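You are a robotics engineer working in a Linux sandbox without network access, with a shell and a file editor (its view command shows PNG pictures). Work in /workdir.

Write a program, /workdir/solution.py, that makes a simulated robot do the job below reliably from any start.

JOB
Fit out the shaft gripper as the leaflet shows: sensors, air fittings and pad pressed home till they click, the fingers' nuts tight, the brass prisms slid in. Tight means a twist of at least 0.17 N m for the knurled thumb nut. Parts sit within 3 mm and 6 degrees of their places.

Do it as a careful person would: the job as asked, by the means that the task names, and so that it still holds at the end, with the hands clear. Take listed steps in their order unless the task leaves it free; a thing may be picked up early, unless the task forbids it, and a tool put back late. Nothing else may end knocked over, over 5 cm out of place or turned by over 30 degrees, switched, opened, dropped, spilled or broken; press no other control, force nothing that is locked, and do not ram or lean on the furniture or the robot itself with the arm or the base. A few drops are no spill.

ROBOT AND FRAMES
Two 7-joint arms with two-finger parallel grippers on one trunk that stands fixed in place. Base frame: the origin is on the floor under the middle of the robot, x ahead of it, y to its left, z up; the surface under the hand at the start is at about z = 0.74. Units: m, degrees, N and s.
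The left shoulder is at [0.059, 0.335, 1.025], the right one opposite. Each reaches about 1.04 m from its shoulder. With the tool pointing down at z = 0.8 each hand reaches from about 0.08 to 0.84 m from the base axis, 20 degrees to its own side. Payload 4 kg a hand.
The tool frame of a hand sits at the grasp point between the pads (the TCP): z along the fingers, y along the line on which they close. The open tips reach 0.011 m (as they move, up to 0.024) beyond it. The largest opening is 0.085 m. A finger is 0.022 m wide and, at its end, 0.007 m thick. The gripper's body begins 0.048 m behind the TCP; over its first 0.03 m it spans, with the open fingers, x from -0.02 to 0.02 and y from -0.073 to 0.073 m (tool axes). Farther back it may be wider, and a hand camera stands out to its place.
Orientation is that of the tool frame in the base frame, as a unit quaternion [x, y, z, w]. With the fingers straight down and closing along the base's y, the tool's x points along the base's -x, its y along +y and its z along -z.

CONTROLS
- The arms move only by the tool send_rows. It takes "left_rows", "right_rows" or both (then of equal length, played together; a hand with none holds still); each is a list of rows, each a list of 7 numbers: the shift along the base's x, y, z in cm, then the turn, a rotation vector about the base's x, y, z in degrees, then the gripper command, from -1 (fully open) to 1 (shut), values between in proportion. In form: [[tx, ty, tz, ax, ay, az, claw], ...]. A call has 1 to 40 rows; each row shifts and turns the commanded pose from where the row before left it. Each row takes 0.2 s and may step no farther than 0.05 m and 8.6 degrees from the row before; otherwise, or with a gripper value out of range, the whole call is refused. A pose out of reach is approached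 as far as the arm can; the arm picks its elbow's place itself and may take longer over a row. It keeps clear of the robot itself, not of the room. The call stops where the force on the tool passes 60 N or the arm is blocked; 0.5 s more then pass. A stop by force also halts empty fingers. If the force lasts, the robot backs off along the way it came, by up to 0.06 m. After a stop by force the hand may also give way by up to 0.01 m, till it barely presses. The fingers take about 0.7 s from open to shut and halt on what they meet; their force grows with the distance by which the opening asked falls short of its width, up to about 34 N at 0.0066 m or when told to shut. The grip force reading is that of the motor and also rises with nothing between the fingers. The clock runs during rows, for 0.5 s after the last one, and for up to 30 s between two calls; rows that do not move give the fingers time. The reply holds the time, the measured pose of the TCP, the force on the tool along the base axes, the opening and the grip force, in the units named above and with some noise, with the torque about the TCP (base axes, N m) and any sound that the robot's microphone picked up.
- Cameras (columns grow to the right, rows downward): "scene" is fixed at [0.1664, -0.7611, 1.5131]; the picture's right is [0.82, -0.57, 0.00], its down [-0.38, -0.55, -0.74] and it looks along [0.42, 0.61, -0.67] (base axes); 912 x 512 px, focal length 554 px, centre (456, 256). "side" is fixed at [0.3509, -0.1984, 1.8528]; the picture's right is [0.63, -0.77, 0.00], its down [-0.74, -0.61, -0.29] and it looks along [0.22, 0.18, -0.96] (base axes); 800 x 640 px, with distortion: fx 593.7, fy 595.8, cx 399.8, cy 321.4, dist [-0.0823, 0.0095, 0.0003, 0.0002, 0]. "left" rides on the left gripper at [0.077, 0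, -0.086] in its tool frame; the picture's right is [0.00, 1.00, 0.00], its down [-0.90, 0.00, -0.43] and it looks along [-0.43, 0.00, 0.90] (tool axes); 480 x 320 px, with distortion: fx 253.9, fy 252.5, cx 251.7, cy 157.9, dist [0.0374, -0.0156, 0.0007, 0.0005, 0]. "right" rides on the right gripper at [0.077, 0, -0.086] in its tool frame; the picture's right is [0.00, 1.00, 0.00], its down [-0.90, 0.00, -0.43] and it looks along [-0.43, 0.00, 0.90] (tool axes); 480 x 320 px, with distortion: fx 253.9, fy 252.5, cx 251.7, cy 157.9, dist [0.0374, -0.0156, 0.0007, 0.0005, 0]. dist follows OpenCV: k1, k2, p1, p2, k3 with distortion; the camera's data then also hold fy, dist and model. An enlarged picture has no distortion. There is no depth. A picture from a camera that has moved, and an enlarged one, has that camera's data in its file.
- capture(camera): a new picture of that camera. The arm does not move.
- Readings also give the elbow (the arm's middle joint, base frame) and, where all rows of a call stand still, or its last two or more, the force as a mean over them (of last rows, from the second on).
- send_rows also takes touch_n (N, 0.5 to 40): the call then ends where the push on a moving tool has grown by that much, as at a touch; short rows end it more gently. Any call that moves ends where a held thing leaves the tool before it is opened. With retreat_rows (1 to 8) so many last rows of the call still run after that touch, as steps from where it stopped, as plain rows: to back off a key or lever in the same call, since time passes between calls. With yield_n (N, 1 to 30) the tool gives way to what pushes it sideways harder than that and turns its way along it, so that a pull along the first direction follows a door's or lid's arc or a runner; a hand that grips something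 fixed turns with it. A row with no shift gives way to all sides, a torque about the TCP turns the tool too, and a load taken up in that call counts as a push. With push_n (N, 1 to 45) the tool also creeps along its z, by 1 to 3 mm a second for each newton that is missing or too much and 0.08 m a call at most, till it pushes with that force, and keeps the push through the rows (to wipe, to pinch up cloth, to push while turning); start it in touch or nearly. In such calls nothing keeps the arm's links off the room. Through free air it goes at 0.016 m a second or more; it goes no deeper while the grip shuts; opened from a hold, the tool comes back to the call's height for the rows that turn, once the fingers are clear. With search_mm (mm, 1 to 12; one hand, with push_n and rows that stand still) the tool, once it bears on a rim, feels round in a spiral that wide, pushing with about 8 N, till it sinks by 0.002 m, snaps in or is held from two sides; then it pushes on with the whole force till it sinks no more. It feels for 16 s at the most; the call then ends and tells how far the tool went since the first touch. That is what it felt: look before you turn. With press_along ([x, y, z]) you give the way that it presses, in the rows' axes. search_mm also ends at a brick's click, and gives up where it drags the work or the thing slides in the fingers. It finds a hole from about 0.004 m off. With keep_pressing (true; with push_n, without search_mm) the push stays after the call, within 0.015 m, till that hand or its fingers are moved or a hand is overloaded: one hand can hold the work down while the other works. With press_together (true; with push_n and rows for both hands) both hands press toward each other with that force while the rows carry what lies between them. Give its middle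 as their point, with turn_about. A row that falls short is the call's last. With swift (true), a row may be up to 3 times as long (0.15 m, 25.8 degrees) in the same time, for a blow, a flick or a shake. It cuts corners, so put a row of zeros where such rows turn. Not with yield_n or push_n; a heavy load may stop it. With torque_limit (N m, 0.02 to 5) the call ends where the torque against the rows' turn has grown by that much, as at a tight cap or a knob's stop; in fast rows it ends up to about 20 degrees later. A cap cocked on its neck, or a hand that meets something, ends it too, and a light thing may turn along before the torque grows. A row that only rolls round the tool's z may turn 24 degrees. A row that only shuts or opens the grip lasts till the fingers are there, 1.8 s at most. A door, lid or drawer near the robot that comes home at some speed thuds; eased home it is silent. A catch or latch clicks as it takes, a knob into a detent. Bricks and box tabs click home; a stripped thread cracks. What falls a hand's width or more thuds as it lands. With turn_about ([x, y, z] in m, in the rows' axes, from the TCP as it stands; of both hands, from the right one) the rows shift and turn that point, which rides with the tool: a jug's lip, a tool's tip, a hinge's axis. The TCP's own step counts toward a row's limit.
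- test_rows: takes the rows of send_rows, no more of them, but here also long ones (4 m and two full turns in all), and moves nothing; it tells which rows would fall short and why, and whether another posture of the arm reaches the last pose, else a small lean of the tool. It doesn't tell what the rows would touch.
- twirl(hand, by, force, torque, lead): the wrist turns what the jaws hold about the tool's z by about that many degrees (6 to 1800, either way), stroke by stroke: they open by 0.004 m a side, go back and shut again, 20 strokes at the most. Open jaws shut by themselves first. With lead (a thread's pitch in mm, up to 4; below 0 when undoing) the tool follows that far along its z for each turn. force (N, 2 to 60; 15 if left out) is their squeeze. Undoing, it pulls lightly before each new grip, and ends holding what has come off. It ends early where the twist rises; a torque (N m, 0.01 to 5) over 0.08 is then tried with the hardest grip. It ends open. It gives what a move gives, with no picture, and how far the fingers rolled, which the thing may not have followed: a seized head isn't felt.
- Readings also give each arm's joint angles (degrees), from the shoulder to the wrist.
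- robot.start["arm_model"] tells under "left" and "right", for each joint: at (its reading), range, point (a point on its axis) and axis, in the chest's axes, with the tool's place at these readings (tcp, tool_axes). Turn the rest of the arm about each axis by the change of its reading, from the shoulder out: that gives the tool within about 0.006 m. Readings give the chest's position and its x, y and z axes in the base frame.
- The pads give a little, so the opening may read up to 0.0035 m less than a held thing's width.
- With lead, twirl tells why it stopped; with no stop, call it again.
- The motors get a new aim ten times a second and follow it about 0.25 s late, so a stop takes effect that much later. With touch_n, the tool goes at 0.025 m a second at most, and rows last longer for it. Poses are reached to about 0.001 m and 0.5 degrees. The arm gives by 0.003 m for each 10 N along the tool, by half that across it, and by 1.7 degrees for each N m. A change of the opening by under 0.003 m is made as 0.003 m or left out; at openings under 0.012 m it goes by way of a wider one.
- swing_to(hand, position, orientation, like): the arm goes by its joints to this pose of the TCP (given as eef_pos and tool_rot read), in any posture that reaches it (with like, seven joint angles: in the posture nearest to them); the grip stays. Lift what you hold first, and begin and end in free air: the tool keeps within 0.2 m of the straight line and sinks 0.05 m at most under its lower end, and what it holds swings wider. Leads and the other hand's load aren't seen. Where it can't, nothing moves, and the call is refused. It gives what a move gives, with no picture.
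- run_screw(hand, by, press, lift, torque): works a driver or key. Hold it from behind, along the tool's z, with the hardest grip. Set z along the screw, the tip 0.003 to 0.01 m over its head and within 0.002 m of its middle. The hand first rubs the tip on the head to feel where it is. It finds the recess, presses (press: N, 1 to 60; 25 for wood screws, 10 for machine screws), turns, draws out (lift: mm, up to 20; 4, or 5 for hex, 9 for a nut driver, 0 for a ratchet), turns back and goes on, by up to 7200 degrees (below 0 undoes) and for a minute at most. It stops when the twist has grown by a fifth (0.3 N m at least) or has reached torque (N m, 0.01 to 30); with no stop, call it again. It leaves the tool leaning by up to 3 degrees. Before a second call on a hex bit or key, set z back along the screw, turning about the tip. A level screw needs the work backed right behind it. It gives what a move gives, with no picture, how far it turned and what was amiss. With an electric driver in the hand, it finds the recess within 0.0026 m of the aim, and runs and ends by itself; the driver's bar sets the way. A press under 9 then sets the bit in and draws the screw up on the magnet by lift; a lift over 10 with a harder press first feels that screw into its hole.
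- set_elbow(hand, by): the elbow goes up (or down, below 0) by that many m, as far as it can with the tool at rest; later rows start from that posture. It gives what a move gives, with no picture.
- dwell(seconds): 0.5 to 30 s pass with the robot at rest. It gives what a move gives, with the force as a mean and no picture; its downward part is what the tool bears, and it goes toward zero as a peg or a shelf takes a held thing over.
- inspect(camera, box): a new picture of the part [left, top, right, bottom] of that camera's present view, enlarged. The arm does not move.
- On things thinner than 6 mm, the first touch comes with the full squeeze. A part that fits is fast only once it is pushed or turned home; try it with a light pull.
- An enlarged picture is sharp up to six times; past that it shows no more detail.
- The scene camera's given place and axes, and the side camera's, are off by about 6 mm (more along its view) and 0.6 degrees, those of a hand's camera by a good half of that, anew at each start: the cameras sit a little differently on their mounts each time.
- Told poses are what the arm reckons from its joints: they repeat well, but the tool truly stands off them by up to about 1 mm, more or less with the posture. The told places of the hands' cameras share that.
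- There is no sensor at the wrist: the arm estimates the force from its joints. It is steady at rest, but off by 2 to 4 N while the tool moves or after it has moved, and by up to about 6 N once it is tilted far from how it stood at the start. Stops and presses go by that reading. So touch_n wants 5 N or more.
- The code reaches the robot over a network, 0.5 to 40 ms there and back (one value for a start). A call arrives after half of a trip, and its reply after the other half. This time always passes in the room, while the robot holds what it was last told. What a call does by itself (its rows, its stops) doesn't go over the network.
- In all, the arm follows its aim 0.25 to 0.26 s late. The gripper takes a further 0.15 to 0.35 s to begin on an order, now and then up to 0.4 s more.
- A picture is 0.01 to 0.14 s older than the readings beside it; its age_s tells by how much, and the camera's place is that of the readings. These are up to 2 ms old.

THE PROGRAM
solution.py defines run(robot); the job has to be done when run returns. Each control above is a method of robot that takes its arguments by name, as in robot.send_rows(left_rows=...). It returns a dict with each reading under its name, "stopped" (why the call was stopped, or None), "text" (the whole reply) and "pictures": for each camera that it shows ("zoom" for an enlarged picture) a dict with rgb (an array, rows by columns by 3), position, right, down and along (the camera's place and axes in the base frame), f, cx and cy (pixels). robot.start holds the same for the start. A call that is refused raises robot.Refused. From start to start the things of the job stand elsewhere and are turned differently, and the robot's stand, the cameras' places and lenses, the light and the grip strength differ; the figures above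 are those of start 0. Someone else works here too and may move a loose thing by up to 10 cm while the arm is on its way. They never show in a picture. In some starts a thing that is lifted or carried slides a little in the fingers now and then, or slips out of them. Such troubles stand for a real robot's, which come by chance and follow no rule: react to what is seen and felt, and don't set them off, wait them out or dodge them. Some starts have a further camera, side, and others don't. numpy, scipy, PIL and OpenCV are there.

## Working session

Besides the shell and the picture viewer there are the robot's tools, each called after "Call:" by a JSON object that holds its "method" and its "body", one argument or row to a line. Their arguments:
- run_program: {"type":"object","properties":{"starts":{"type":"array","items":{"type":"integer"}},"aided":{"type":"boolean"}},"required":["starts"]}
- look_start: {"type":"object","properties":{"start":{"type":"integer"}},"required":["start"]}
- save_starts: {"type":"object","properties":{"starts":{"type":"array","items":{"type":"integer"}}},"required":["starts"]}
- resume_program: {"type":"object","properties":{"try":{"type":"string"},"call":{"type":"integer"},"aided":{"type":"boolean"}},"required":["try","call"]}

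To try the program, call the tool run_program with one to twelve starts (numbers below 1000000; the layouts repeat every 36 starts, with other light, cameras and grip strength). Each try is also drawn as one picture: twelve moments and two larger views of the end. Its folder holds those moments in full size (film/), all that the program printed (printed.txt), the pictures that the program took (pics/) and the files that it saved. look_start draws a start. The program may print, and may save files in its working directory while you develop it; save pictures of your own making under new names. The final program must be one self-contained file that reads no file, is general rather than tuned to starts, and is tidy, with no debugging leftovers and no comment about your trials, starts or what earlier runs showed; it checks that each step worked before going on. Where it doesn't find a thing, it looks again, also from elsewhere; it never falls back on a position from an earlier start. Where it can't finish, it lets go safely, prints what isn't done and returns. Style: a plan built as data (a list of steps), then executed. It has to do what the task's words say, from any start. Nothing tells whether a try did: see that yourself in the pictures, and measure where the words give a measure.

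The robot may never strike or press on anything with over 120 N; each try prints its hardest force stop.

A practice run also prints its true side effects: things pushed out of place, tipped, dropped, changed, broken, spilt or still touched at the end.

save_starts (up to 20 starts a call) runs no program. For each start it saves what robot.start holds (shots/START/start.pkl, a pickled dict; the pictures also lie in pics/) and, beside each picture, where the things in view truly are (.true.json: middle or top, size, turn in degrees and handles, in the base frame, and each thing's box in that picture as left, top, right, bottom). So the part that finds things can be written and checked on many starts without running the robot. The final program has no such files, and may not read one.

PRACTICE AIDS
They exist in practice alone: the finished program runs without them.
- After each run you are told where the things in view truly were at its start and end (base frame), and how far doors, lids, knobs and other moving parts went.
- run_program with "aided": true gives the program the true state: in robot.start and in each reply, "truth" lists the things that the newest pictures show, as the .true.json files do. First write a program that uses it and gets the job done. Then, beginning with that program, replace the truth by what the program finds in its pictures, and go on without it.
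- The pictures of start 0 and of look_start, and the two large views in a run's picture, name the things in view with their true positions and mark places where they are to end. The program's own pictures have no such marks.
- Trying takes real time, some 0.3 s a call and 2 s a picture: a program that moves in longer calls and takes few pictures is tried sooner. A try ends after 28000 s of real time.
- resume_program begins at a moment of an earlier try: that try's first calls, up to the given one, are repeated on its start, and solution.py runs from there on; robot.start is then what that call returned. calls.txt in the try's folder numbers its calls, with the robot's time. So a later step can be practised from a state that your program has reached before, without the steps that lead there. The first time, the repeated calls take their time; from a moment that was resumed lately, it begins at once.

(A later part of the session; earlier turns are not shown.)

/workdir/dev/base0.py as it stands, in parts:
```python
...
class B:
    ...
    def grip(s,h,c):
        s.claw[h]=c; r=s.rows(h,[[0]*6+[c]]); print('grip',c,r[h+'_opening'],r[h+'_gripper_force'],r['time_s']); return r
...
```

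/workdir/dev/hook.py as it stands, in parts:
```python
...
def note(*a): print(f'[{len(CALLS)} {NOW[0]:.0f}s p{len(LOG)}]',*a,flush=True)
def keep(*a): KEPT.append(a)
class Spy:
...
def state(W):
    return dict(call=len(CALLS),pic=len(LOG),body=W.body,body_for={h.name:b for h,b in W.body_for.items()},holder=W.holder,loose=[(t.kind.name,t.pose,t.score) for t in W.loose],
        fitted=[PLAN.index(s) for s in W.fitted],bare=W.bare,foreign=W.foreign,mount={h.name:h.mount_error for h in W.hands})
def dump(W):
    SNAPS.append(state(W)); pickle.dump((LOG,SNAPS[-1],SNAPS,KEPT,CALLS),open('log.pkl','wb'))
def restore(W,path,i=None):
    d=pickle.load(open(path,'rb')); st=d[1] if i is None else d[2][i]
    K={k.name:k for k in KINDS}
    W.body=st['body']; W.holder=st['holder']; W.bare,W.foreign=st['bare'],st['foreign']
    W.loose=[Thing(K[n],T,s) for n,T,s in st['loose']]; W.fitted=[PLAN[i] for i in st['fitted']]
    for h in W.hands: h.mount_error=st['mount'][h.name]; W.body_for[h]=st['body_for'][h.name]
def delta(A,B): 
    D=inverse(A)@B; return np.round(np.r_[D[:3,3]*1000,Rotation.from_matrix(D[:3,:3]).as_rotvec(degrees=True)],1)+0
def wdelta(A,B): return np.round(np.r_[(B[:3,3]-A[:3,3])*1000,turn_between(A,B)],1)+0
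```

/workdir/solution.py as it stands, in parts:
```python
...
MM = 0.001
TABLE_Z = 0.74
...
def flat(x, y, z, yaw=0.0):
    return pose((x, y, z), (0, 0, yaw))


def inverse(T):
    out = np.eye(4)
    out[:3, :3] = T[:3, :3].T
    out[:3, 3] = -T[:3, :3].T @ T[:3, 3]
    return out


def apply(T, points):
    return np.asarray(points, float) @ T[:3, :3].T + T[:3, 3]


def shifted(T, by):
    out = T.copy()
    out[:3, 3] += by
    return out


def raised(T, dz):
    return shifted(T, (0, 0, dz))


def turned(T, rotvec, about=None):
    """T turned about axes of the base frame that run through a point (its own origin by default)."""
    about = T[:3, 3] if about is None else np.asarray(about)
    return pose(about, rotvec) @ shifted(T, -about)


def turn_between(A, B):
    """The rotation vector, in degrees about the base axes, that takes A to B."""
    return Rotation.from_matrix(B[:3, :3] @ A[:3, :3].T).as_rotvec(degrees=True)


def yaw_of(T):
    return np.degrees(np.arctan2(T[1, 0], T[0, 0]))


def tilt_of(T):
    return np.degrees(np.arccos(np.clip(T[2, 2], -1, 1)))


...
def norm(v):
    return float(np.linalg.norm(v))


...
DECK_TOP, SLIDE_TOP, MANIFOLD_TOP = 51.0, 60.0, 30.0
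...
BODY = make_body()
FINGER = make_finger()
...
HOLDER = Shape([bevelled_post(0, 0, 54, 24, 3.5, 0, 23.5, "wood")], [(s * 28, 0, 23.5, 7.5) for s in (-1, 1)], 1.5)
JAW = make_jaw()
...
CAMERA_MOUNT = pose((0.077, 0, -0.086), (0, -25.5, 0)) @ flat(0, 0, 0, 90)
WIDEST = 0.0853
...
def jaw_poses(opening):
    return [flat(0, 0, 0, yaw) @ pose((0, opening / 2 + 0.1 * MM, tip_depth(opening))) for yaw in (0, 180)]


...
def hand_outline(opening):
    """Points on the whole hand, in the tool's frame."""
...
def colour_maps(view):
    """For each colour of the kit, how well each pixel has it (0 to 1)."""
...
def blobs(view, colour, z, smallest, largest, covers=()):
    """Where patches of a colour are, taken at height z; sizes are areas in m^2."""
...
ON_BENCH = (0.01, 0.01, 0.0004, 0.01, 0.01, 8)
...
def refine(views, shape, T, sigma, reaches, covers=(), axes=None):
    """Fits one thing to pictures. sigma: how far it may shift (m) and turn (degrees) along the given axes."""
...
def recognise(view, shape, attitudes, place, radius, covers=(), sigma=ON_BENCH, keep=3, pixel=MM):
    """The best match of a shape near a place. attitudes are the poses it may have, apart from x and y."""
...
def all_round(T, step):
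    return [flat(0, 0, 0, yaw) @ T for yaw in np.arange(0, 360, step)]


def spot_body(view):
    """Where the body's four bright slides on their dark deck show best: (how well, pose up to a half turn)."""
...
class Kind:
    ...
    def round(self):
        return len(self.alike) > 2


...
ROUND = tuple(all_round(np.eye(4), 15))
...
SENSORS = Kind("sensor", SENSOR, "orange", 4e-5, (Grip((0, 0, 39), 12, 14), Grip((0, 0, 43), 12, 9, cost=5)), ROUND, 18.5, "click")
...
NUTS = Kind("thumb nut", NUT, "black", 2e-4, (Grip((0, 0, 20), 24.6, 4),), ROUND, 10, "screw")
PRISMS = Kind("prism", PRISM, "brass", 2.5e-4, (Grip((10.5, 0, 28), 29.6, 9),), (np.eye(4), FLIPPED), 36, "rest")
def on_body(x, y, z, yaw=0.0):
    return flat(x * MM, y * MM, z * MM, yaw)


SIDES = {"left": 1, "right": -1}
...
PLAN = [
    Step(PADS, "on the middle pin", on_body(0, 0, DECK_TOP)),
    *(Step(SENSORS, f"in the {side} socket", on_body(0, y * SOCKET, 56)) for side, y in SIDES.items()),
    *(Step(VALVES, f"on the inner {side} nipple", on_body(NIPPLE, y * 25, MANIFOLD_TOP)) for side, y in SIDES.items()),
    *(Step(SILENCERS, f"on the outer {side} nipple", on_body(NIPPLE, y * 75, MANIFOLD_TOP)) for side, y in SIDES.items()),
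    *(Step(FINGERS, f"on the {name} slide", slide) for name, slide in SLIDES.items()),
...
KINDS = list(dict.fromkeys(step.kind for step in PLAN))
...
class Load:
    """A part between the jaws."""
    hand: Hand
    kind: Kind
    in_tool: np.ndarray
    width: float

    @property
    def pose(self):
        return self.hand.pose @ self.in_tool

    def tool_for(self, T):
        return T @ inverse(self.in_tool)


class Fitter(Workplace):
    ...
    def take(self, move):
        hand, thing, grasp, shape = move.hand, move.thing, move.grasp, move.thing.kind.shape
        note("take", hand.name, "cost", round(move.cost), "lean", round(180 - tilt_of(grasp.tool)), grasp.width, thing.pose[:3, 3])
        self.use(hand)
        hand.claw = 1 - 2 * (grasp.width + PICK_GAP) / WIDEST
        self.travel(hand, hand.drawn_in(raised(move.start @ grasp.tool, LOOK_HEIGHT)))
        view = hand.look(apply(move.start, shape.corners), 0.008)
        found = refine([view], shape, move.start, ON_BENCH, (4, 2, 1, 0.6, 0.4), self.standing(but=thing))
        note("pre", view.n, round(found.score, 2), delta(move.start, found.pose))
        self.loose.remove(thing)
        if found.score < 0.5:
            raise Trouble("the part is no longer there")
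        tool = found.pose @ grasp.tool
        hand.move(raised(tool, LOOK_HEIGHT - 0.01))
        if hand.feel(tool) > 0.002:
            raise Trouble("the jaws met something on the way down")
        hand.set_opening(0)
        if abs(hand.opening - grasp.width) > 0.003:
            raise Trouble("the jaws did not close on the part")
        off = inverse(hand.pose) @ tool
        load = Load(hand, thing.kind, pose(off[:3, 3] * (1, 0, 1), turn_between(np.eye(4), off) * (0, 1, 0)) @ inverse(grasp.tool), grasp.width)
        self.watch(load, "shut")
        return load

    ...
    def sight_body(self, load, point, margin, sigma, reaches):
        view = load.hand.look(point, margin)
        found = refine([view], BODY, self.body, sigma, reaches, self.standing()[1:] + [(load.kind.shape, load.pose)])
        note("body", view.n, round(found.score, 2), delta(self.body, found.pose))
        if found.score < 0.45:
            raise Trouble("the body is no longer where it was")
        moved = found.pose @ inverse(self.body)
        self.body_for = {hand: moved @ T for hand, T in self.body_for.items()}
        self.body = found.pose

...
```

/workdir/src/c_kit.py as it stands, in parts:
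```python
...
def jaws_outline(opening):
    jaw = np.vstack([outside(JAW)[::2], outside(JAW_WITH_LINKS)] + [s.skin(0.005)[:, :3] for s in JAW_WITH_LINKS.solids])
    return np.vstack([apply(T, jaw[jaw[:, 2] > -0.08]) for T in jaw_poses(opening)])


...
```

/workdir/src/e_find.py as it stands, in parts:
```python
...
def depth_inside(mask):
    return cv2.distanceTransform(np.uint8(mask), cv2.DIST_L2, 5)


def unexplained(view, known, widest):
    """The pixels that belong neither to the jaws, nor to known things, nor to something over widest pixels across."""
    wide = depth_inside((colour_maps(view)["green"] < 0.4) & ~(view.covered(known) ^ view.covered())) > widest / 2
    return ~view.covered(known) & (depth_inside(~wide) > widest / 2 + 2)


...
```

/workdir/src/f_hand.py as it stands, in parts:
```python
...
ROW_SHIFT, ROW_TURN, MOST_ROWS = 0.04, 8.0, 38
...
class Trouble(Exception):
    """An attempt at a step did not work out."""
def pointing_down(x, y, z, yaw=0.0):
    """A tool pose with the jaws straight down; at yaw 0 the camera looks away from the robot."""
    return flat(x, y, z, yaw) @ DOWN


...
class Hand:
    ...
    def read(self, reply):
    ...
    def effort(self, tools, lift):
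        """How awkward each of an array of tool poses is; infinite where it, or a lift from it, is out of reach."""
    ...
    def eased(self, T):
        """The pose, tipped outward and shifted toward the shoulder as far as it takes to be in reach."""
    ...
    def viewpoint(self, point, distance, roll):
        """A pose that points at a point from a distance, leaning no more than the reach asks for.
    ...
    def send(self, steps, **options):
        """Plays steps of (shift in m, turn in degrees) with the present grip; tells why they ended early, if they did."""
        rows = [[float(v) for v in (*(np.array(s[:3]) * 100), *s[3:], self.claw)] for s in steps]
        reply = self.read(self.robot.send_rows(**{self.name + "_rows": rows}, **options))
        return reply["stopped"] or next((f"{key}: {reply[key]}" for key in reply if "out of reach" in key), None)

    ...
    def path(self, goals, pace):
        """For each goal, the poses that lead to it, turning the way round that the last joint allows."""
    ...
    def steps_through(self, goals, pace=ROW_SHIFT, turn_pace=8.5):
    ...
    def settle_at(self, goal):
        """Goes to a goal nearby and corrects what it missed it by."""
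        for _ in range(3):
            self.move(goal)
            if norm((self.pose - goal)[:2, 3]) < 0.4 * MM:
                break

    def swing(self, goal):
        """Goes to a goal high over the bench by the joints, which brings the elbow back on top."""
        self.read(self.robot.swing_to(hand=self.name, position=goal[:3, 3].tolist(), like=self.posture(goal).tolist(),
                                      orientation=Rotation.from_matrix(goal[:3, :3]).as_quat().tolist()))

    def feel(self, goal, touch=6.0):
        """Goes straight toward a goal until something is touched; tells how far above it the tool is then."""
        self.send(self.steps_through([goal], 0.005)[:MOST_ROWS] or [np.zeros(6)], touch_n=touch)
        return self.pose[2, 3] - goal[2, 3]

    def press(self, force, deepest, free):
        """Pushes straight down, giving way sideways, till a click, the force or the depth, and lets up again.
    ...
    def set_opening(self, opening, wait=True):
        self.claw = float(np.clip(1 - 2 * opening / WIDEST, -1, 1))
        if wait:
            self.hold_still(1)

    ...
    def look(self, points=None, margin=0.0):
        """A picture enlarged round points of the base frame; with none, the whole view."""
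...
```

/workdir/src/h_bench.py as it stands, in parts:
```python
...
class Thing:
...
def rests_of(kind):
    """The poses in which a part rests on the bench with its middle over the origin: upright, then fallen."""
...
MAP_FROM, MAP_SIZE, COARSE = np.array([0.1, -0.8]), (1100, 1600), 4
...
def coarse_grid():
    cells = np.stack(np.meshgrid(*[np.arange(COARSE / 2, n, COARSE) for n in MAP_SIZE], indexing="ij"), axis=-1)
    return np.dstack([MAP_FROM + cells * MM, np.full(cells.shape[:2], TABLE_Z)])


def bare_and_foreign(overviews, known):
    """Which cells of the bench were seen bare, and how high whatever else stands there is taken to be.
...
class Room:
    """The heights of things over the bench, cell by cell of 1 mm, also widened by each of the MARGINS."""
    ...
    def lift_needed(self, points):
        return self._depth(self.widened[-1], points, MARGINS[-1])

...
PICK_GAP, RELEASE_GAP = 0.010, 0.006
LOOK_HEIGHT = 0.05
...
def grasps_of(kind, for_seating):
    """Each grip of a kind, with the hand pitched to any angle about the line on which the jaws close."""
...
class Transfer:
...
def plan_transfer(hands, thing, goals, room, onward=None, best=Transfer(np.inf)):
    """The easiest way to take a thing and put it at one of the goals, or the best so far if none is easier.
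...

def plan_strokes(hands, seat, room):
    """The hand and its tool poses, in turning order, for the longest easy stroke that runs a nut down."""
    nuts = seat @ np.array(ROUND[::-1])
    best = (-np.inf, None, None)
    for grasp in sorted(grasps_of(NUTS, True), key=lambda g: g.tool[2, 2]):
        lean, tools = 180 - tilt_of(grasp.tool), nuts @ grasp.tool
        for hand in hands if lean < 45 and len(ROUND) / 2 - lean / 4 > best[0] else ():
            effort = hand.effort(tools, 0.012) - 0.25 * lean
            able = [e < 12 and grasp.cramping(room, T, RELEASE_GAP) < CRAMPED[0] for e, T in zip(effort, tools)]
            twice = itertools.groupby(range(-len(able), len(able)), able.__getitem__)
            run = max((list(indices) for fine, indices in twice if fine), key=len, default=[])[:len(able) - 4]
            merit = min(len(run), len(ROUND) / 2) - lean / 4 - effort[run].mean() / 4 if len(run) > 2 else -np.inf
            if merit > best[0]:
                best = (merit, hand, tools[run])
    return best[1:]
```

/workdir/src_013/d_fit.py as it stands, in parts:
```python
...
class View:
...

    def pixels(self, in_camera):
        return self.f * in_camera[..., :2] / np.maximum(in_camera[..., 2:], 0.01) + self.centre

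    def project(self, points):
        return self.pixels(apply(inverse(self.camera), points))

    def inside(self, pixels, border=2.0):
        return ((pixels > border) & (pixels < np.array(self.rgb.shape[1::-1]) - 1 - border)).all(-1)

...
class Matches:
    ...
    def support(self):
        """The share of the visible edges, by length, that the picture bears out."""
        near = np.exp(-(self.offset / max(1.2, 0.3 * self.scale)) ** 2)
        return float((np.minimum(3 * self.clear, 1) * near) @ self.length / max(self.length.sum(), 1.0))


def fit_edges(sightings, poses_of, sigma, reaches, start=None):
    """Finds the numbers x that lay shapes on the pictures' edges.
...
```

```bash
cd /workdir && python - <<'E'
p='/workdir/src/h_bench.py'; s=open(p).read()
s=s[:s.index("def plan_strokes")]+'''def plan_stroke(hands, seat, room):
    """The hand and its tool poses, in turning order, for a long and easy stroke that runs a nut down."""
    best = (np.inf, None, None)
    for grasp in (g for g in grasps_of(NUTS, True) if tilt_of(g.tool) > 140):
        tools = seat @ np.array(ROUND[::-1]) @ grasp.tool
        cramping = np.array([grasp.cramping(room, T, RELEASE_GAP) for T in tools])
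        for hand in hands:
            costs = hand.effort(tools, 0.012) + cramping + grasp.grip.cost
            for first, length in itertools.product(range(-len(tools), 0), range(2, 9)):
                stroke = np.arange(first, first + length + 1)
                best = min(best, (costs[stroke].mean() + 50 / length, hand, tools[stroke]), key=lambda b: b[0])
    return best[1:]
'''
open(p,'w').write(s)
E
cat > src/i_look.py <<'E'


# ---------------------------------------------------------------- looking over the bench

PARK = (0.44, 0.52, 1.07, 120)
STATIONS = [(0.37, 0.12, 1.06, 30), (0.67, 0.12, 1.02, 35), (0.67, 0.42, 1.02, 55), (0.42, 0.45, 1.06, 60)]
OTHER_STATIONS = [(0.5, 0.5, 1.04, 230), (0.7, 0.3, 1.0, 250), (0.62, 0.0, 1.02, 170), (0.42, 0.2, 1.02, 280)]
SURE, LIKELY = 0.62, 0.48


class Workplace:
    """The two hands and what they have seen: the body, the loose parts and all that is in the way."""

    def __init__(self, robot):
        self.hands = [Hand(robot, name) for name in SIDES]
        self.mishaps = (Trouble, robot.Refused)
        self.hand = None        # the one at work
        self.body = self.holder = None
        self.body_for = {}      # the body's pose as each arm reckons it
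        self.loose = []
        self.fitted = {}        # for each step, its part's pose in the body's frame
        self.overviews = []
        self.explained = []     # all that was ever found in the overviews, as (shape, pose)
        self.bare, self.foreign = bare_and_foreign([], [])

    def standing(self, but=None):
        """All known things, as (shape, pose); but leaves out a loose thing, a step's part or a shape."""
        things = [(BODY, self.body), (HOLDER, self.holder)]
        things += [(step.kind.shape, self.body @ T) for step, T in self.fitted.items() if step is not but]
        things += [(thing.kind.shape, thing.pose) for thing in self.loose if thing is not but]
        return [(shape, T) for shape, T in things if T is not None and shape is not but]

    def room(self, but=None):
        return Room(self.foreign, self.standing(but))

    # -- getting about

    @staticmethod
    def station(hand, place):
        x, y, z, yaw = place
        return pointing_down(x, y * hand.side, z, yaw * hand.side)

    def park(self, hand):
        goal = self.station(hand, PARK)
        if norm((goal - hand.pose)[:3, 3]) > 0.09:
            self.travel(hand, goal)
        if abs(hand.joints[2]) > 45 or hand.joints[1] < 5:
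            hand.swing(goal)

    def use(self, hand):
        """Gets the other hand out of this one's way."""
        if hand is not self.hand:
            self.park(self.hands[hand is self.hands[0]])
            self.hand, self.body = hand, self.body_for.get(hand, self.body)

    def travel(self, hand, goal, load=(), descend=True):
        """Goes up, across and down to a goal, with the hand and the points of its load above all that is known."""
        points = np.vstack([hand_outline(hand.opening), np.reshape(load, (-1, 3))])
        room, start = self.room(), hand.pose
        level = max(max(T[2, 3], TABLE_Z + 0.095 - (points @ T[2, :3]).min()) for T in (start, goal))
        for _ in range(4):
            ends = [hand.eased(raised(T, level - T[2, 3])) for T in (start, goal)]
            lift = 0.012 + max(room.lift_needed(apply(T, points)) for T in hand.path(ends, 0.015)[1])
            if lift < 0.002:
                break
            level += lift
        up, down = ([hand.eased(raised(T, height)) for height in (0.02, 0.05) if T[2, 3] + height < level - 0.01]
                    for T in (start, goal))
        hand.move(*up, *ends, *(down[::-1] + [goal] if descend else []))

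    def nearest_hand(self, point):
        return min(self.hands, key=lambda hand: norm(point - hand.shoulder) - 0.06 * (hand is self.hand))

    def face(self, point, distance, roll):
        """Brings a camera to bear on a point; tells whose it is."""
        hand = self.nearest_hand(point)
        self.use(hand)
        self.travel(hand, hand.viewpoint(point, distance, roll), descend=False)
        hand.set_opening(WIDEST)
        return hand

    # -- the body and the cameras

    def body_in_view(self, hand):
        view = hand.look()
        score, T = spot_body(view)
        found = max((refine([view], BODY, T @ flat(0, 0, 0, yaw), (0.01, 0.01, 0.004, 0.3, 0.3, 4), (6, 4, 3, 2, 1.5))
                     for yaw in (0, 180)), key=lambda f: f.score)
        note("spot", view.n, round(score, 2), round(found.score, 2))
        if score > 0.35 and found.score > SURE and view.inside(view.project(apply(found.pose, BODY.corners))).mean() > 0.8:
            return flat(*found.pose[:2, 3], TABLE_Z, yaw_of(found.pose))
        return None

    def find_body(self):
        for place, hand in itertools.product([None] + STATIONS + OTHER_STATIONS, self.hands):
            if place:
                self.use(hand)
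                self.travel(hand, self.station(hand, place))
            self.body = self.body_in_view(hand)
            if self.body is not None:
                return
        raise Trouble("the gripper's body was not found")

    def calibrate(self, hand):
        """Finds how a camera sits on its hand, and where the body is for that hand, from the jaws and the body."""
        of_body, of_jaws = [], []
        for roll, opening in ((120, 0.06), (30, 0.025)):
            self.travel(hand, hand.viewpoint(apply(self.body, (0, 0, DECK_TOP * MM)), 0.17, roll))
            hand.set_opening(opening)
            of_body.append(hand.look(apply(self.body, BODY.corners), 0.01))
            of_jaws.append(hand.look(np.vstack([apply(hand.pose @ T, JAW.corners) for T in jaw_poses(opening)]), 0.01))
            of_jaws[-1].covers = []
        jaws = [(view, T) for view in of_jaws for T in jaw_poses(view.opening)]

        def error(x):
            return pose(x[:3], x[3:6])

        def body(x):
            return self.body @ pose(x[6:9], x[9:12])

        def jaws_in_camera(x):
            return [inverse(CAMERA_MOUNT @ error(x)) @ T for _, T in jaws]

        def all_in_camera(x):
            return jaws_in_camera(x) + [inverse(v.tool @ CAMERA_MOUNT @ error(x)) @ body(x) for v in of_body]

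        sigma = [0.004] * 3 + [0.4] * 3 + [0.01, 0.01, 0.001, 0.05, 0.05, 1.0]
        sightings = [(view, JAW, ()) for view, _ in jaws]
        x, _ = fit_edges(sightings, jaws_in_camera, sigma, (10, 6, 4, 2, 1))
        sightings += [(view, BODY, ()) for view in of_body]
        x, matches = fit_edges(sightings, all_in_camera, sigma, (8, 5, 3, 2, 1, 0.6, 0.5), x)
        note("CAL", hand.name, np.round(x * np.tile([1000] * 3 + [1] * 3, 2), 2), [round(m.support(), 2) for m in matches])
        if np.mean([m.support() for m in matches]) < LIKELY:
            raise Trouble(f"the {hand.name} camera could not be set against the jaws and the body")
        hand.mount_error = error(x)
        self.body = self.body_for[hand] = flat(*body(x)[:3, 3], yaw_of(body(x)))

    def follow_body(self, views, reach, covers=()):
        """Brings the body's pose up to date, if it shows within reach (mm) of where it was."""
        sigma = (0.6 * reach * MM, 0.6 * reach * MM, 1e-5, 1e-3, 1e-3, (reach / 5) ** 2)
        reaches = [r for r in (12, 8, 5, 3, 2, 1.5, 1, 0.6, 0.4) if r <= reach]
        found = refine(views, BODY, self.body, sigma, reaches, self.standing(but=BODY) + list(covers))
        note("body", views[0].n, round(found.score, 2), delta(self.body, found.pose)[[0, 1, 5]])
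        if found.score > 0.4:
            self.body_for = {hand: found.pose @ inverse(self.body) @ T for hand, T in self.body_for.items()}
            self.body = found.pose
        return found.score > 0.4

    def refind_body(self):
        """Looks for the body round where it was, in case it has been pushed."""
        for roll in (60, -60, 120):
            middle = apply(self.body, BODY.middle)
            hand = self.face(middle, 0.2, roll)
            turns = [self.body @ flat(0, 0, 0, yaw) for yaw in range(-30, 31, 3)]
            found = recognise(hand.look(), BODY, turns, middle, 0.11, pixel=2 * MM)
            note("refind", round(found.score, 2), delta(self.body, found.pose))
            if found.score > LIKELY:
                moved = flat(*found.pose[:2, 3], self.body[2, 3], yaw_of(found.pose)) @ inverse(self.body)
                self.body, self.body_for = moved @ self.body, {h: moved @ T for h, T in self.body_for.items()}
                return
        raise Trouble("the gripper's body is no longer to be seen")

    # -- the loose parts

    def enter(self, thing):
        self.loose = [other for other in self.loose if norm(thing.middle - other.middle) > 0.012] + [thing]
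        self.explained.append((thing.kind.shape, thing.pose))

    def scan(self, hand, kinds, fallen_too=False):
        """Enters the parts that a hand sees from where it is."""
        view = hand.look()
        self.overviews.append((view, np.float32(colour_maps(view)["green"])))

        def finds(shape, colour, patch, attitudes):
            within = unexplained(view, self.standing(), 56)
            for place in blobs(view, colour, TABLE_Z + shape.middle[2] / (1 + fallen_too), patch, 30 * patch, within):
                x, y, _ = apply(inverse(self.body), place)
                if abs(x) < 0.45 and abs(y) < 0.65 and view.inside(view.project(place), 15):
                    closer = hand.look(place, 2 * shape.radius)
                    found = recognise(closer, shape, attitudes, place, shape.radius, self.standing())
                    note("  ", colour, closer.n, np.round(apply(found.pose, shape.middle), 3), round(tilt_of(found.pose)), round(found.score, 2))
                    if found.score > SURE:
                        yield found

        if self.holder is None and SENSORS in kinds:
            for found in itertools.islice(finds(HOLDER, "wood", 1.5e-3, all_round(flat(0, 0, TABLE_Z), 6)[:30]), 1):
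                self.holder = found.pose
                self.explained.append((HOLDER, found.pose))
                for x in (-28, 28):
                    self.enter(Thing(SENSORS, found.pose @ on_body(x, 0, 8)))
        for kind in (k for k in kinds if fallen_too or k is not SENSORS):
            upright, *fallen = rests_of(kind)
            attitudes = all_round(upright, 360 if kind.round else 7.5)
            attitudes += [T for rest in fallen if fallen_too for T in all_round(rest, 7.5)]
            for found in finds(kind.shape, kind.colour, kind.patch, attitudes):
                self.enter(Thing(kind, found.pose, found.score))
        view.lighten()

    def map_bench(self):
        self.bare, self.foreign = bare_and_foreign(self.overviews, self.explained + self.standing())

    def survey(self):
        for hand in self.hands:
            hand.swing(self.station(hand, (0.42, 0.22, 1.08, 30)))
        self.find_body()
        for hand in self.hands:
            self.use(hand)
            self.calibrate(hand)
            self.explained.append((BODY, self.body))
            hand.set_opening(WIDEST)
            for place in STATIONS:
                self.travel(hand, self.station(hand, place))
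                self.scan(hand, KINDS)
        self.map_bench()

    def search(self, kind, near=None):
        """Looks for one more part of a kind, round a place or else all over the bench; tells whether one turned up."""
        known = list(self.loose)

        def lookouts():
            if near is not None:
                for distance, roll in ((0.2, 60), (0.24, -60), (0.28, 125), (0.28, 0)):
                    yield self.face(np.r_[near[:2], TABLE_Z], distance, roll)
            else:
                for hand, place in itertools.product(self.hands, STATIONS + OTHER_STATIONS):
                    self.use(hand)
                    self.travel(hand, self.station(hand, place))
                    hand.set_opening(WIDEST)
                    yield hand

        for looking in lookouts():
            self.scan(looking, [kind], fallen_too=True)
            if self.loose != known:
                break
        self.map_bench()
        return self.loose != known

    def clear_spot(self, thing, room):
        """A place on the bare bench, with much room round it, that both hands reach."""
        grid = coarse_grid()[..., :2]
        bench = cv2.morphologyEx(np.uint8(self.bare), cv2.MORPH_CLOSE, np.ones((25, 25)))
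        clearance = depth_inside(bench & (room.heights[2::COARSE, 2::COARSE] == 0)) * COARSE * MM
        nearer, farther = np.sort([np.linalg.norm(grid - hand.shoulder[:2], axis=-1) for hand in self.hands], axis=0)
        merit = (np.minimum(clearance, 0.08) - 0.3 * np.maximum(farther - 0.62, 0) - 0.3 * np.maximum(0.45 - nearer, 0)
                 - 0.01 * np.linalg.norm(grid - thing.middle[:2], axis=-1))
        return grid[np.unravel_index(merit.argmax(), merit.shape)]
E
cat > src/j_job.py <<'E'


# ---------------------------------------------------------------- carrying out the steps

ATTEMPTS = 10
DETOUR = 14.0
PUSH = {"press": 30.0, "set": 12.0, "screw": 8.0, "slide": 12.0}
AIMS = [(0, 0), (0, 0), (1, 0), (-1, 0), (0, 1), (0, -1)]
HOME = 2 * MM
THREAD, PITCH, TIGHT = 6 * MM, 1 * MM, 0.3


@dataclass
class Load:
    """A part between the jaws."""
    hand: Hand
    kind: Kind
    grasp: Grasp
    in_tool: np.ndarray

    @property
    def pose(self):
        return self.hand.pose @ self.in_tool

    @property
    def held(self):
        return self.hand.claw > 0.99 and self.hand.opening > 0.004

    @property
    def outline(self):
        return apply(self.in_tool, self.kind.shape.samples[:, :3])

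    def tool_for(self, T, height=0.0):
        return raised(T @ inverse(self.in_tool), height)


class Fitter(Workplace):
    def __init__(self, robot):
        super().__init__(robot)
        self.leads = []     # where parts went missing, as (kind, place)

    def carry_out(self, step):
        """Tries a step until it is seen to be done; tells whether it is."""
        note("STEP", step)
        for _ in range(ATTEMPTS):
            try:
                if step not in self.fitted:
                    self.bring(step)
                if step in self.fitted:
                    if step.action == "screw":
                        self.tighten(step)
                    return True
            except self.mishaps as trouble:
                note("TROUBLE", trouble)
                self.withdraw()
        return False

    def lost(self, kind, place, how):
        self.leads.append((kind, place))
        return Trouble(f"the {kind.name} {how}")

    def withdraw(self):
        """Lets go of whatever the working hand holds, after setting it down, and lifts the hand clear."""
        hand = self.hand
        if hand.claw > 0.99 and hand.opening > 0.004:
            hand.feel(raised(hand.pose, TABLE_Z + 0.02 - hand.pose[2, 3]))
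            hand.set_opening(hand.opening + RELEASE_GAP)
        if hand.pose[2, 3] < 0.92:
            hand.send(hand.steps_through([hand.eased(raised(hand.pose, height)) for height in (0.02, 0.05)]))

    # -- choosing

    def choose(self, step):
        """The next move toward a step: a part straight to its seat, or else to a better place or attitude."""
        while self.leads:
            self.search(*self.leads.pop())
        wanted = sum(s.kind is step.kind and s not in self.fitted for s in PLAN)
        for looked_again in (False, True):
            things = sorted((t for t in self.loose if t.kind is step.kind), key=lambda t: -t.score)[:wanted]
            for group in ([t for t in things if not t.on_bench], things):
                move = self.plan(group, step)
                if move.hand:
                    return move
            if looked_again or not self.search(step.kind):
                break
        raise Trouble(f"no {step.kind.name} is to be seen that a hand can take")

    def plan(self, things, step):
        kind, best = step.kind, Transfer(np.inf)
        seats = [self.body @ step.seat @ turn for turn in kind.alike]
        for thing in things:
            best = plan_transfer(self.hands, thing, seats, self.room(but=thing), best=best)
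        for thing in things:
            if best.cost < 2 * DETOUR:
                break
            room = self.room(but=thing)
            spot, goals, onward = flat(*self.clear_spot(thing, room), 0), [], []
            for rest in rests_of(kind)[:2 if tilt_of(thing.pose) > 30 else 1]:
                for T in all_round(rest, 30):
                    goals.append(spot @ T)
                    if tilt_of(T) > 30:
                        onward.append(100)
                    elif kind.round and onward:
                        onward.append(onward[0])
                    else:
                        onward.append(DETOUR + plan_transfer(self.hands, Thing(kind, goals[-1]), seats, room).cost)
            best = plan_transfer(self.hands, thing, goals, room, np.array(onward), best)
        return best

    # -- taking and putting down

    def bring(self, step):
        move = self.choose(step)
        in_body = inverse(self.body) @ move.goal
        load = self.take(move)
        try:
            if not move.to_seat:
                return self.set_down(load, move.goal)
            clicked = self.insert(load, step, in_body)
        except self.mishaps as trouble:
            if not load.held:
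                raise self.lost(load.kind, load.pose[:3, 3], "slipped out of the jaws") from trouble
            note("GIVE UP", trouble)
            move.hand.shunned.append(move.goal @ move.grasp.tool)
            self.set_down(load, move.start)
            self.refind_body()
            raise
        self.release(load)
        self.confirm(step, clicked)

    def take(self, move):
        hand, thing, grasp, shape = move.hand, move.thing, move.grasp, move.thing.kind.shape
        note("take", hand.name, "cost", round(move.cost), "lean", round(180 - tilt_of(move.start @ grasp.tool)), round(180 - tilt_of(move.goal @ grasp.tool)), thing.kind.grips.index(grasp.grip), thing.middle, "seat" if move.to_seat else move.goal[:3, 3])
        self.use(hand)
        hand.set_opening(grasp.width + PICK_GAP, wait=False)
        hand.shunned.append(move.start @ grasp.tool)
        self.travel(hand, hand.eased(raised(move.start @ grasp.tool, LOOK_HEIGHT)))
        view = hand.look(apply(move.start, shape.corners), 0.008)
        found = refine([view], shape, move.start, ON_BENCH, (4, 2, 1, 0.6, 0.4), self.standing(but=thing))
        note("pre", view.n, round(found.score, 2), wdelta(move.start, found.pose))
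        if found.score < LIKELY:
            self.loose.remove(thing)
            hand.shunned.pop()
            raise self.lost(thing.kind, thing.middle, "is no longer where it was")
        thing.pose = found.pose
        tool = found.pose @ grasp.tool
        hand.move(hand.eased(raised(tool, LOOK_HEIGHT - 0.01)))
        short = hand.feel(hand.eased(raised(tool, 0.02)), tool)
        if short > 0.002:
            raise Trouble("the jaws met something on the way down")
        hand.set_opening(0)
        if abs(hand.opening - grasp.width) > 0.003:
            hand.set_opening(max(hand.opening, grasp.width) + PICK_GAP)
            raise Trouble(f"the jaws did not close on the {thing.kind.name}")
        self.loose.remove(thing)
        hand.shunned.pop()
        off = inverse(hand.pose) @ tool
        centred = pose(off[:3, 3] * (1, 0, 1), turn_between(np.eye(4), off) * (0, 1, 0))
        load = Load(hand, thing.kind, grasp, centred @ inverse(grasp.tool))
        self.watch(load, [0])
        return load

    def watch(self, load, slides=range(-4, 13, 2)):
        """Looks how the part sits in the jaws now; slides (mm) are how far down it may have gone."""
        hand, shape, covers = load.hand, load.kind.shape, self.standing()
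        if not load.held:
            raise Trouble(f"the {load.kind.name} is not in the jaws")
        view = hand.look(apply(load.pose, shape.corners), 0.008)
        tries = [(refine([view], shape, raised(load.pose, -slide * MM), (3e-4, 2e-4, 1e-3 if slide else 2e-4, 0.1, 0.2, 0.1),
                         (0.8, 0.5, 0.4), covers, hand.pose), 0.05 * bool(slide)) for slide in slides]
        found = max(tries, key=lambda t: t[0].score - t[1])[0]
        swung = refine([view], shape, found.pose, (0.002, 2e-4, 0.002, 0.1, 3, 0.1), (3, 2, 1, 0.6, 0.4), covers, hand.pose)
        note("watch", view.n, round(found.score, 2), wdelta(load.pose, found.pose)[:3], round(swung.score, 2), hand.opening)
        keep("held", view.n, load.kind.name, load.in_tool)
        found = swung if swung.score > found.score + 0.15 else found
        if found.score > 0.4:
            load.in_tool = inverse(hand.pose) @ found.pose

    def release(self, load):
        hand = load.hand
        hand.set_opening(load.grasp.width + RELEASE_GAP)
        hand.move(*(hand.eased(raised(hand.pose, height)) for height in (0.015, 0.035)))

    def set_down(self, load, goal):
        hand = load.hand
        self.travel(hand, hand.eased(load.tool_for(goal, 0.02)), load.outline)
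        self.watch(load)
        hand.move(load.tool_for(goal, 0.008))
        hand.feel(load.tool_for(goal, -0.002), touch=5)
        note("down", wdelta(goal, load.pose))
        self.enter(Thing(load.kind, goal))
        self.release(load)

    # -- seating

    def insert(self, load, step, in_body):
        """Brings the held part over its seat and down as far as it goes; tells whether it clicked."""
        hand, lead_in = load.hand, load.kind.lead_in * MM
        end = THREAD if step.action == "screw" else load.grasp.let_go

        def seat():
            return self.body @ self.play(step) @ in_body

        def sight(margin, reach):
            self.watch(load)
            view, covers = hand.look(seat()[:3, 3], margin), [(load.kind.shape, load.pose)]
            seen = self.follow_body([view], reach, covers)
            self.follow_finger(view, step, covers)
            return seen

        self.travel(hand, load.tool_for(seat(), lead_in + 0.02), load.outline, descend=False)
        if not sight(0.09, 5) and not self.follow_body([hand.look()], 12, [(load.kind.shape, load.pose)]):
            raise Trouble("the body is no longer where it was")
        hand.move(hand.eased(load.tool_for(seat(), lead_in + 0.015)), load.tool_for(seat(), lead_in + 0.005))
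        for aim in AIMS:
            sight(0.055, 1.5)
            target = shifted(seat(), np.r_[aim, 0] * MM)
            hand.settle_at(load.tool_for(target, lead_in + 0.002))
            free, clicks = hand.force, hand.clicks
            note("miss", wdelta(target, load.pose), free)
            if hand.feel(load.tool_for(target, end - 0.004)) > 0.005 or step.action == "press":
                hand.press(PUSH[step.action], load.tool_for(target, end - 0.005)[2, 3], free)
            note("at", wdelta(target, load.pose), hand.force)
            if step.action == "press" and hand.clicks > clicks:
                return True
            if step.action == "press" or (load.pose - target)[2, 3] > end + HOME:
                self.watch(load, range(-20, 13, 2))
            if (load.pose - target)[2, 3] < (lead_in - 0.004 if step.action == "press" else end + HOME):
                return False
            hand.move(raised(hand.pose, 0.004), load.tool_for(target, lead_in + 0.005))
        raise Trouble(f"the {load.kind.name} does not go in")

    def finger_under(self, step):
        return next((s for s in self.fitted if step.kind is PRISMS and np.allclose(s.seat @ PRISM_IN_FINGER, step.seat)), None)

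    def play(self, step):
        """How far the finger that takes a step's part stands off its own seat."""
        finger = self.finger_under(step)
        return self.fitted[finger] @ inverse(finger.seat) if finger else np.eye(4)

    def follow_finger(self, view, step, covers):
        finger = self.finger_under(step)
        if finger:
            found = refine([view], FINGER, self.body @ self.fitted[finger], (5e-4, 5e-4, 1e-5, 1e-3, 1e-3, 1),
                           (1.5, 1, 0.6, 0.4), self.standing(but=finger) + covers)
            note("finger", round(found.score, 2), delta(self.body @ step.seat, found.pose @ PRISM_IN_FINGER)[[0, 1, 5]])
            if found.score > LIKELY:
                self.fitted[finger] = inverse(self.body) @ found.pose

    def inspect(self, step, heights=(0, 4, 8, 12)):
        """Where a step's part is, if it is seen over its seat, from where the hand is or else from elsewhere."""
        shape = step.kind.shape
        for roll in (None, 60, -60):
            seat = self.body @ self.play(step) @ step.seat
            if roll is not None:
                self.follow_body([self.face(apply(seat, shape.middle), 0.1, roll).look()], 12)
            view = self.hand.look(apply(seat, shape.corners), 0.015)
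            found = max((refine([view], shape, raised(seat, height * MM), (4e-4, 4e-4, 0.004, 0.3, 0.3, 1),
                                (3, 2, 1, 0.6, 0.4), self.standing(but=step)) for height in heights), key=lambda f: f.score)
            note("check", view.n, round(found.score, 2), delta(seat, found.pose))
            if found.score > LIKELY:
                return found.pose, (found.pose - seat)[2, 3]
        self.fitted.pop(step, None)
        raise self.lost(step.kind, seat[:3, 3], "is not on its seat")

    def confirm(self, step, clicked):
        """Makes sure that a part that was let go is home, and pushes it there if it is not."""
        end = THREAD * (step.action == "screw")
        seen, height = self.inspect(step)
        if (step.action == "press" and not clicked) or (step.action == "slide" and height > HOME):
            clicked = self.push_home(step, seen) and step.action == "press"
            seen, height = self.inspect(step)
        if height > end + 1.5 * HOME and not clicked:
            self.enter(Thing(step.kind, seen))
            raise Trouble(f"the {step.kind.name} stands {height / MM:.0f} mm above its seat")
        self.fitted[step] = raised(inverse(self.body) @ seen, end - height)

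    def push_home(self, step, seen):
        """Presses on top of a part with the shut jaws; tells whether it clicked."""
        hand, shape = self.hand, step.kind.shape
        tips = jaws_outline(0.0) @ hand.pose[:3, :3].T
        tip = tips[tips[:, 2] < tips[:, 2].min() + MM].mean(0)
        touching = hand.pose.copy()
        touching[:3, 3] = apply(seen, shape.corners[:, 2].max() * UP) - tip
        hand.move(hand.eased(raised(touching, 0.01)))
        hand.set_opening(0)
        free, clicks = hand.force, hand.clicks
        deepest = raised(touching, (self.body @ step.seat - seen)[2, 3] - 0.004)
        hand.feel(hand.eased(touching), deepest)
        hand.press(1.2 * PUSH[step.action], deepest[2, 3], free)
        note("pushed", wdelta(deepest, hand.pose))
        hand.move(hand.eased(raised(touching, 0.03)))
        hand.set_opening(0.045)
        return hand.clicks > clicks

    # -- the nuts

    def tighten(self, step):
        """Runs a nut down its stud, stroke by stroke, until the twist is there and the nut is seen to be down."""
        hand, stroke = plan_stroke(self.hands, self.body @ step.seat, self.room(but=step))
        if not hand:
            raise Trouble("no hand can turn the nut")
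        stroke, width = inverse(self.body) @ stroke, NUTS.grips[0].width * MM
        self.use(hand)
        hand.set_opening(width + PICK_GAP, wait=False)
        self.travel(hand, hand.eased(raised(self.body @ stroke[len(stroke) // 2], 0.03)))
        self.follow_body([hand.look((self.body @ step.seat)[:3, 3], 0.07)], 3)
        height = (self.fitted[step] - step.seat)[2, 3]
        note("stroke", hand.name, len(stroke), round(180 - tilt_of(stroke[0])))
        hand.move(*(hand.eased(raised(self.body @ stroke[len(stroke) // 2], height + up)) for up in (0.012, 0)))
        total = 0
        while total < 2700:
            hand.move(*(raised(self.body @ T, height) for T in stroke[len(stroke) // 2 if not total else -1::-1]))
            hand.set_opening(0)
            before, twist, force = hand.pose, hand.torque[2], hand.force
            steps = hand.steps_through([raised(self.body @ T, height - 0.002) for T in stroke[1:]])
            stop = hand.send(steps, torque_limit=TIGHT)
            turn = -turn_between(before, hand.pose)[2]
            total += turn
            height = max(height - PITCH * turn / 360, 0)
            note("turn", round(total), hand.opening, wdelta(self.body @ stroke[-1], hand.pose)[:3], force, hand.force, twist, hand.torque[2])
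            if stop:
                break
            hand.set_opening(width + RELEASE_GAP)
        self.after_strokes(hand, step, stroke)
        hand.set_opening(width + RELEASE_GAP)
        hand.move(*(hand.eased(raised(hand.pose, up)) for up in (0.015, 0.035)))
        seen, height = self.inspect(step, (0, 3, 6))
        self.fitted[step] = raised(step.seat, max(height, 0))

    def after_strokes(self, hand, step, stroke):
        pass
E
python - <<'E'
p='/workdir/src/f_hand.py'; s=open(p).read()
s=s.replace('''    def feel(self, goal, touch=6.0):
        """Goes straight toward a goal until something is touched; tells how far above it the tool is then."""
        self.send(self.steps_through([goal], 0.005)[:MOST_ROWS] or [np.zeros(6)], touch_n=touch)
        return self.pose[2, 3] - goal[2, 3]
''','''    def feel(self, *goals, touch=6.0):
        """Goes slowly through goals until something is touched; tells how far above the last the tool is then."""
        pace = max(0.005, norm((goals[-1] - self.pose)[:3, 3]) / 25)
        self.send(self.steps_through(goals, pace)[:MOST_ROWS] or [np.zeros(6)], touch_n=touch)
        return (self.pose - goals[-1])[2, 3]
''')
open(p,'w').write(s)
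p='/workdir/src/d_fit.py'; s=open(p).read()
s=s.replace('''    def pixels(self, in_camera):''','''    def lighten(self):
        """Drops what can be worked out again."""
        self.rgb, self.maps, self._blurred = np.uint8(self.rgb), None, {}

    def pixels(self, in_camera):''')
open(p,'w').write(s)
p='/workdir/dev/hook.py'; s=open(p).read()
s=s.replace("fitted=[PLAN.index(s) for s in W.fitted]","fitted={PLAN.index(s):T for s,T in W.fitted.items()},hand=W.hand and W.hand.name,claw={h.name:h.claw for h in W.hands}")
s=s.replace("W.fitted=[PLAN[i] for i in st['fitted']]","W.fitted={PLAN[i]:T for i,T in st['fitted'].items()}; W.hand=next(h for h in W.hands if h.name==st['hand'])\n    base=(W.bare,W.foreign); W.map_bench=lambda:None\n    for h in W.hands: h.claw=st['claw'][h.name]")
s=s.replace("bare=W.bare,foreign=W.foreign","bare=W.bare,foreign=W.foreign")
open(p,'w').write(s)
E
sed -i 's/plan_strokes/plan_stroke/' dev/t_plan.py
cat > dev/t6.py <<'E'
def after_strokes(self,hand,step,stroke):
    def body():
        self.follow_body([hand.look()],12)
    body()
    if PLAN.index(step)!=12: return
    for k in range(8):
        b=hand.pose; t=hand.torque[2]
        stop=hand.send(hand.steps_through([turned(hand.pose,(0,0,-5),(self.body@step.seat)[:3,3])],turn_pace=2)+[np.zeros(6)]*2)
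        note('more',wdelta(b,hand.pose),t,hand.torque[2]); body()
        note([x for x in CALLS[-1][2].get('truth',[]) if 'nut' in x['name'] and x['centre'][2]>.8])
Fitter.after_strokes=after_strokes
def run(robot):
    W=Fitter(Spy(robot))
    try:
        W.survey(); dump(W)
        note('FOUND',[(k.name,sum(t.kind is k for t in W.loose)) for k in KINDS])
        for i,step in enumerate(PLAN):
            if i in(13,14): continue
            ok=W.carry_out(step); dump(W)
            if not ok: note('FAILED',step); break
    except Exception: traceback.print_exc(file=sys.stdout)
    dump(W); print(' '*3000)
E
cat src/[a-y]_*.py dev/hook.py dev/t6.py > solution.py; cd dev; python t_plan.py 3 0
```

```text
2534 [(213, 879), (288, 672), (288, 864), (288, 576), (288, 576), (288, 576)] 3.5
3 7 fin:--[l1/0] nut:l6/5~l60/10 nut:l20/20~r45/25 nut:l3/0~l90/5 nut:l24/30[l6/0]~l90/0 pri:l35/10* pri:l40/15* pri:r46/25*[l11/0] pri:l26/15[l10/0]
0 8 sil:r27/15[r1/0] nut:r4/0~r90/0 nut:r12/15~r90/5 nut:l1/0~r90/5 nut:l13/15~r90/5
```

```bash
cd /workdir && sed -i 's/costs = hand.effort(tools, 0.012) + cramping + grasp.grip.cost/costs = 2 * hand.effort(tools, 0.012) + cramping + grasp.grip.cost/; s/ + 50 \/ length/ + 60 \/ length/' src/h_bench.py && cat src/[a-y]_*.py dev/hook.py dev/t6.py > solution.py && python -c "import solution" && cd dev && python t_plan.py 3 0 | cut -c1-150
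```

```text
2534 [(213, 879), (288, 672), (288, 864), (288, 576), (288, 576), (288, 576)] 4.5
3 8 fin:--[l1/0] nut:l6/5~l60/10 nut:l20/20~r60/25 nut:l3/0~l90/0 nut:l24/30[l6/0]~l90/0 pri:l35/10* pri:l40/15* pri:r46/25*[l11/0] pri:l26/15[l10/0]
0 8 sil:r27/15[r1/0] nut:r4/0~r90/0 nut:r12/15~r90/0 nut:l1/0~l90/0 nut:l13/15~r90/0
```

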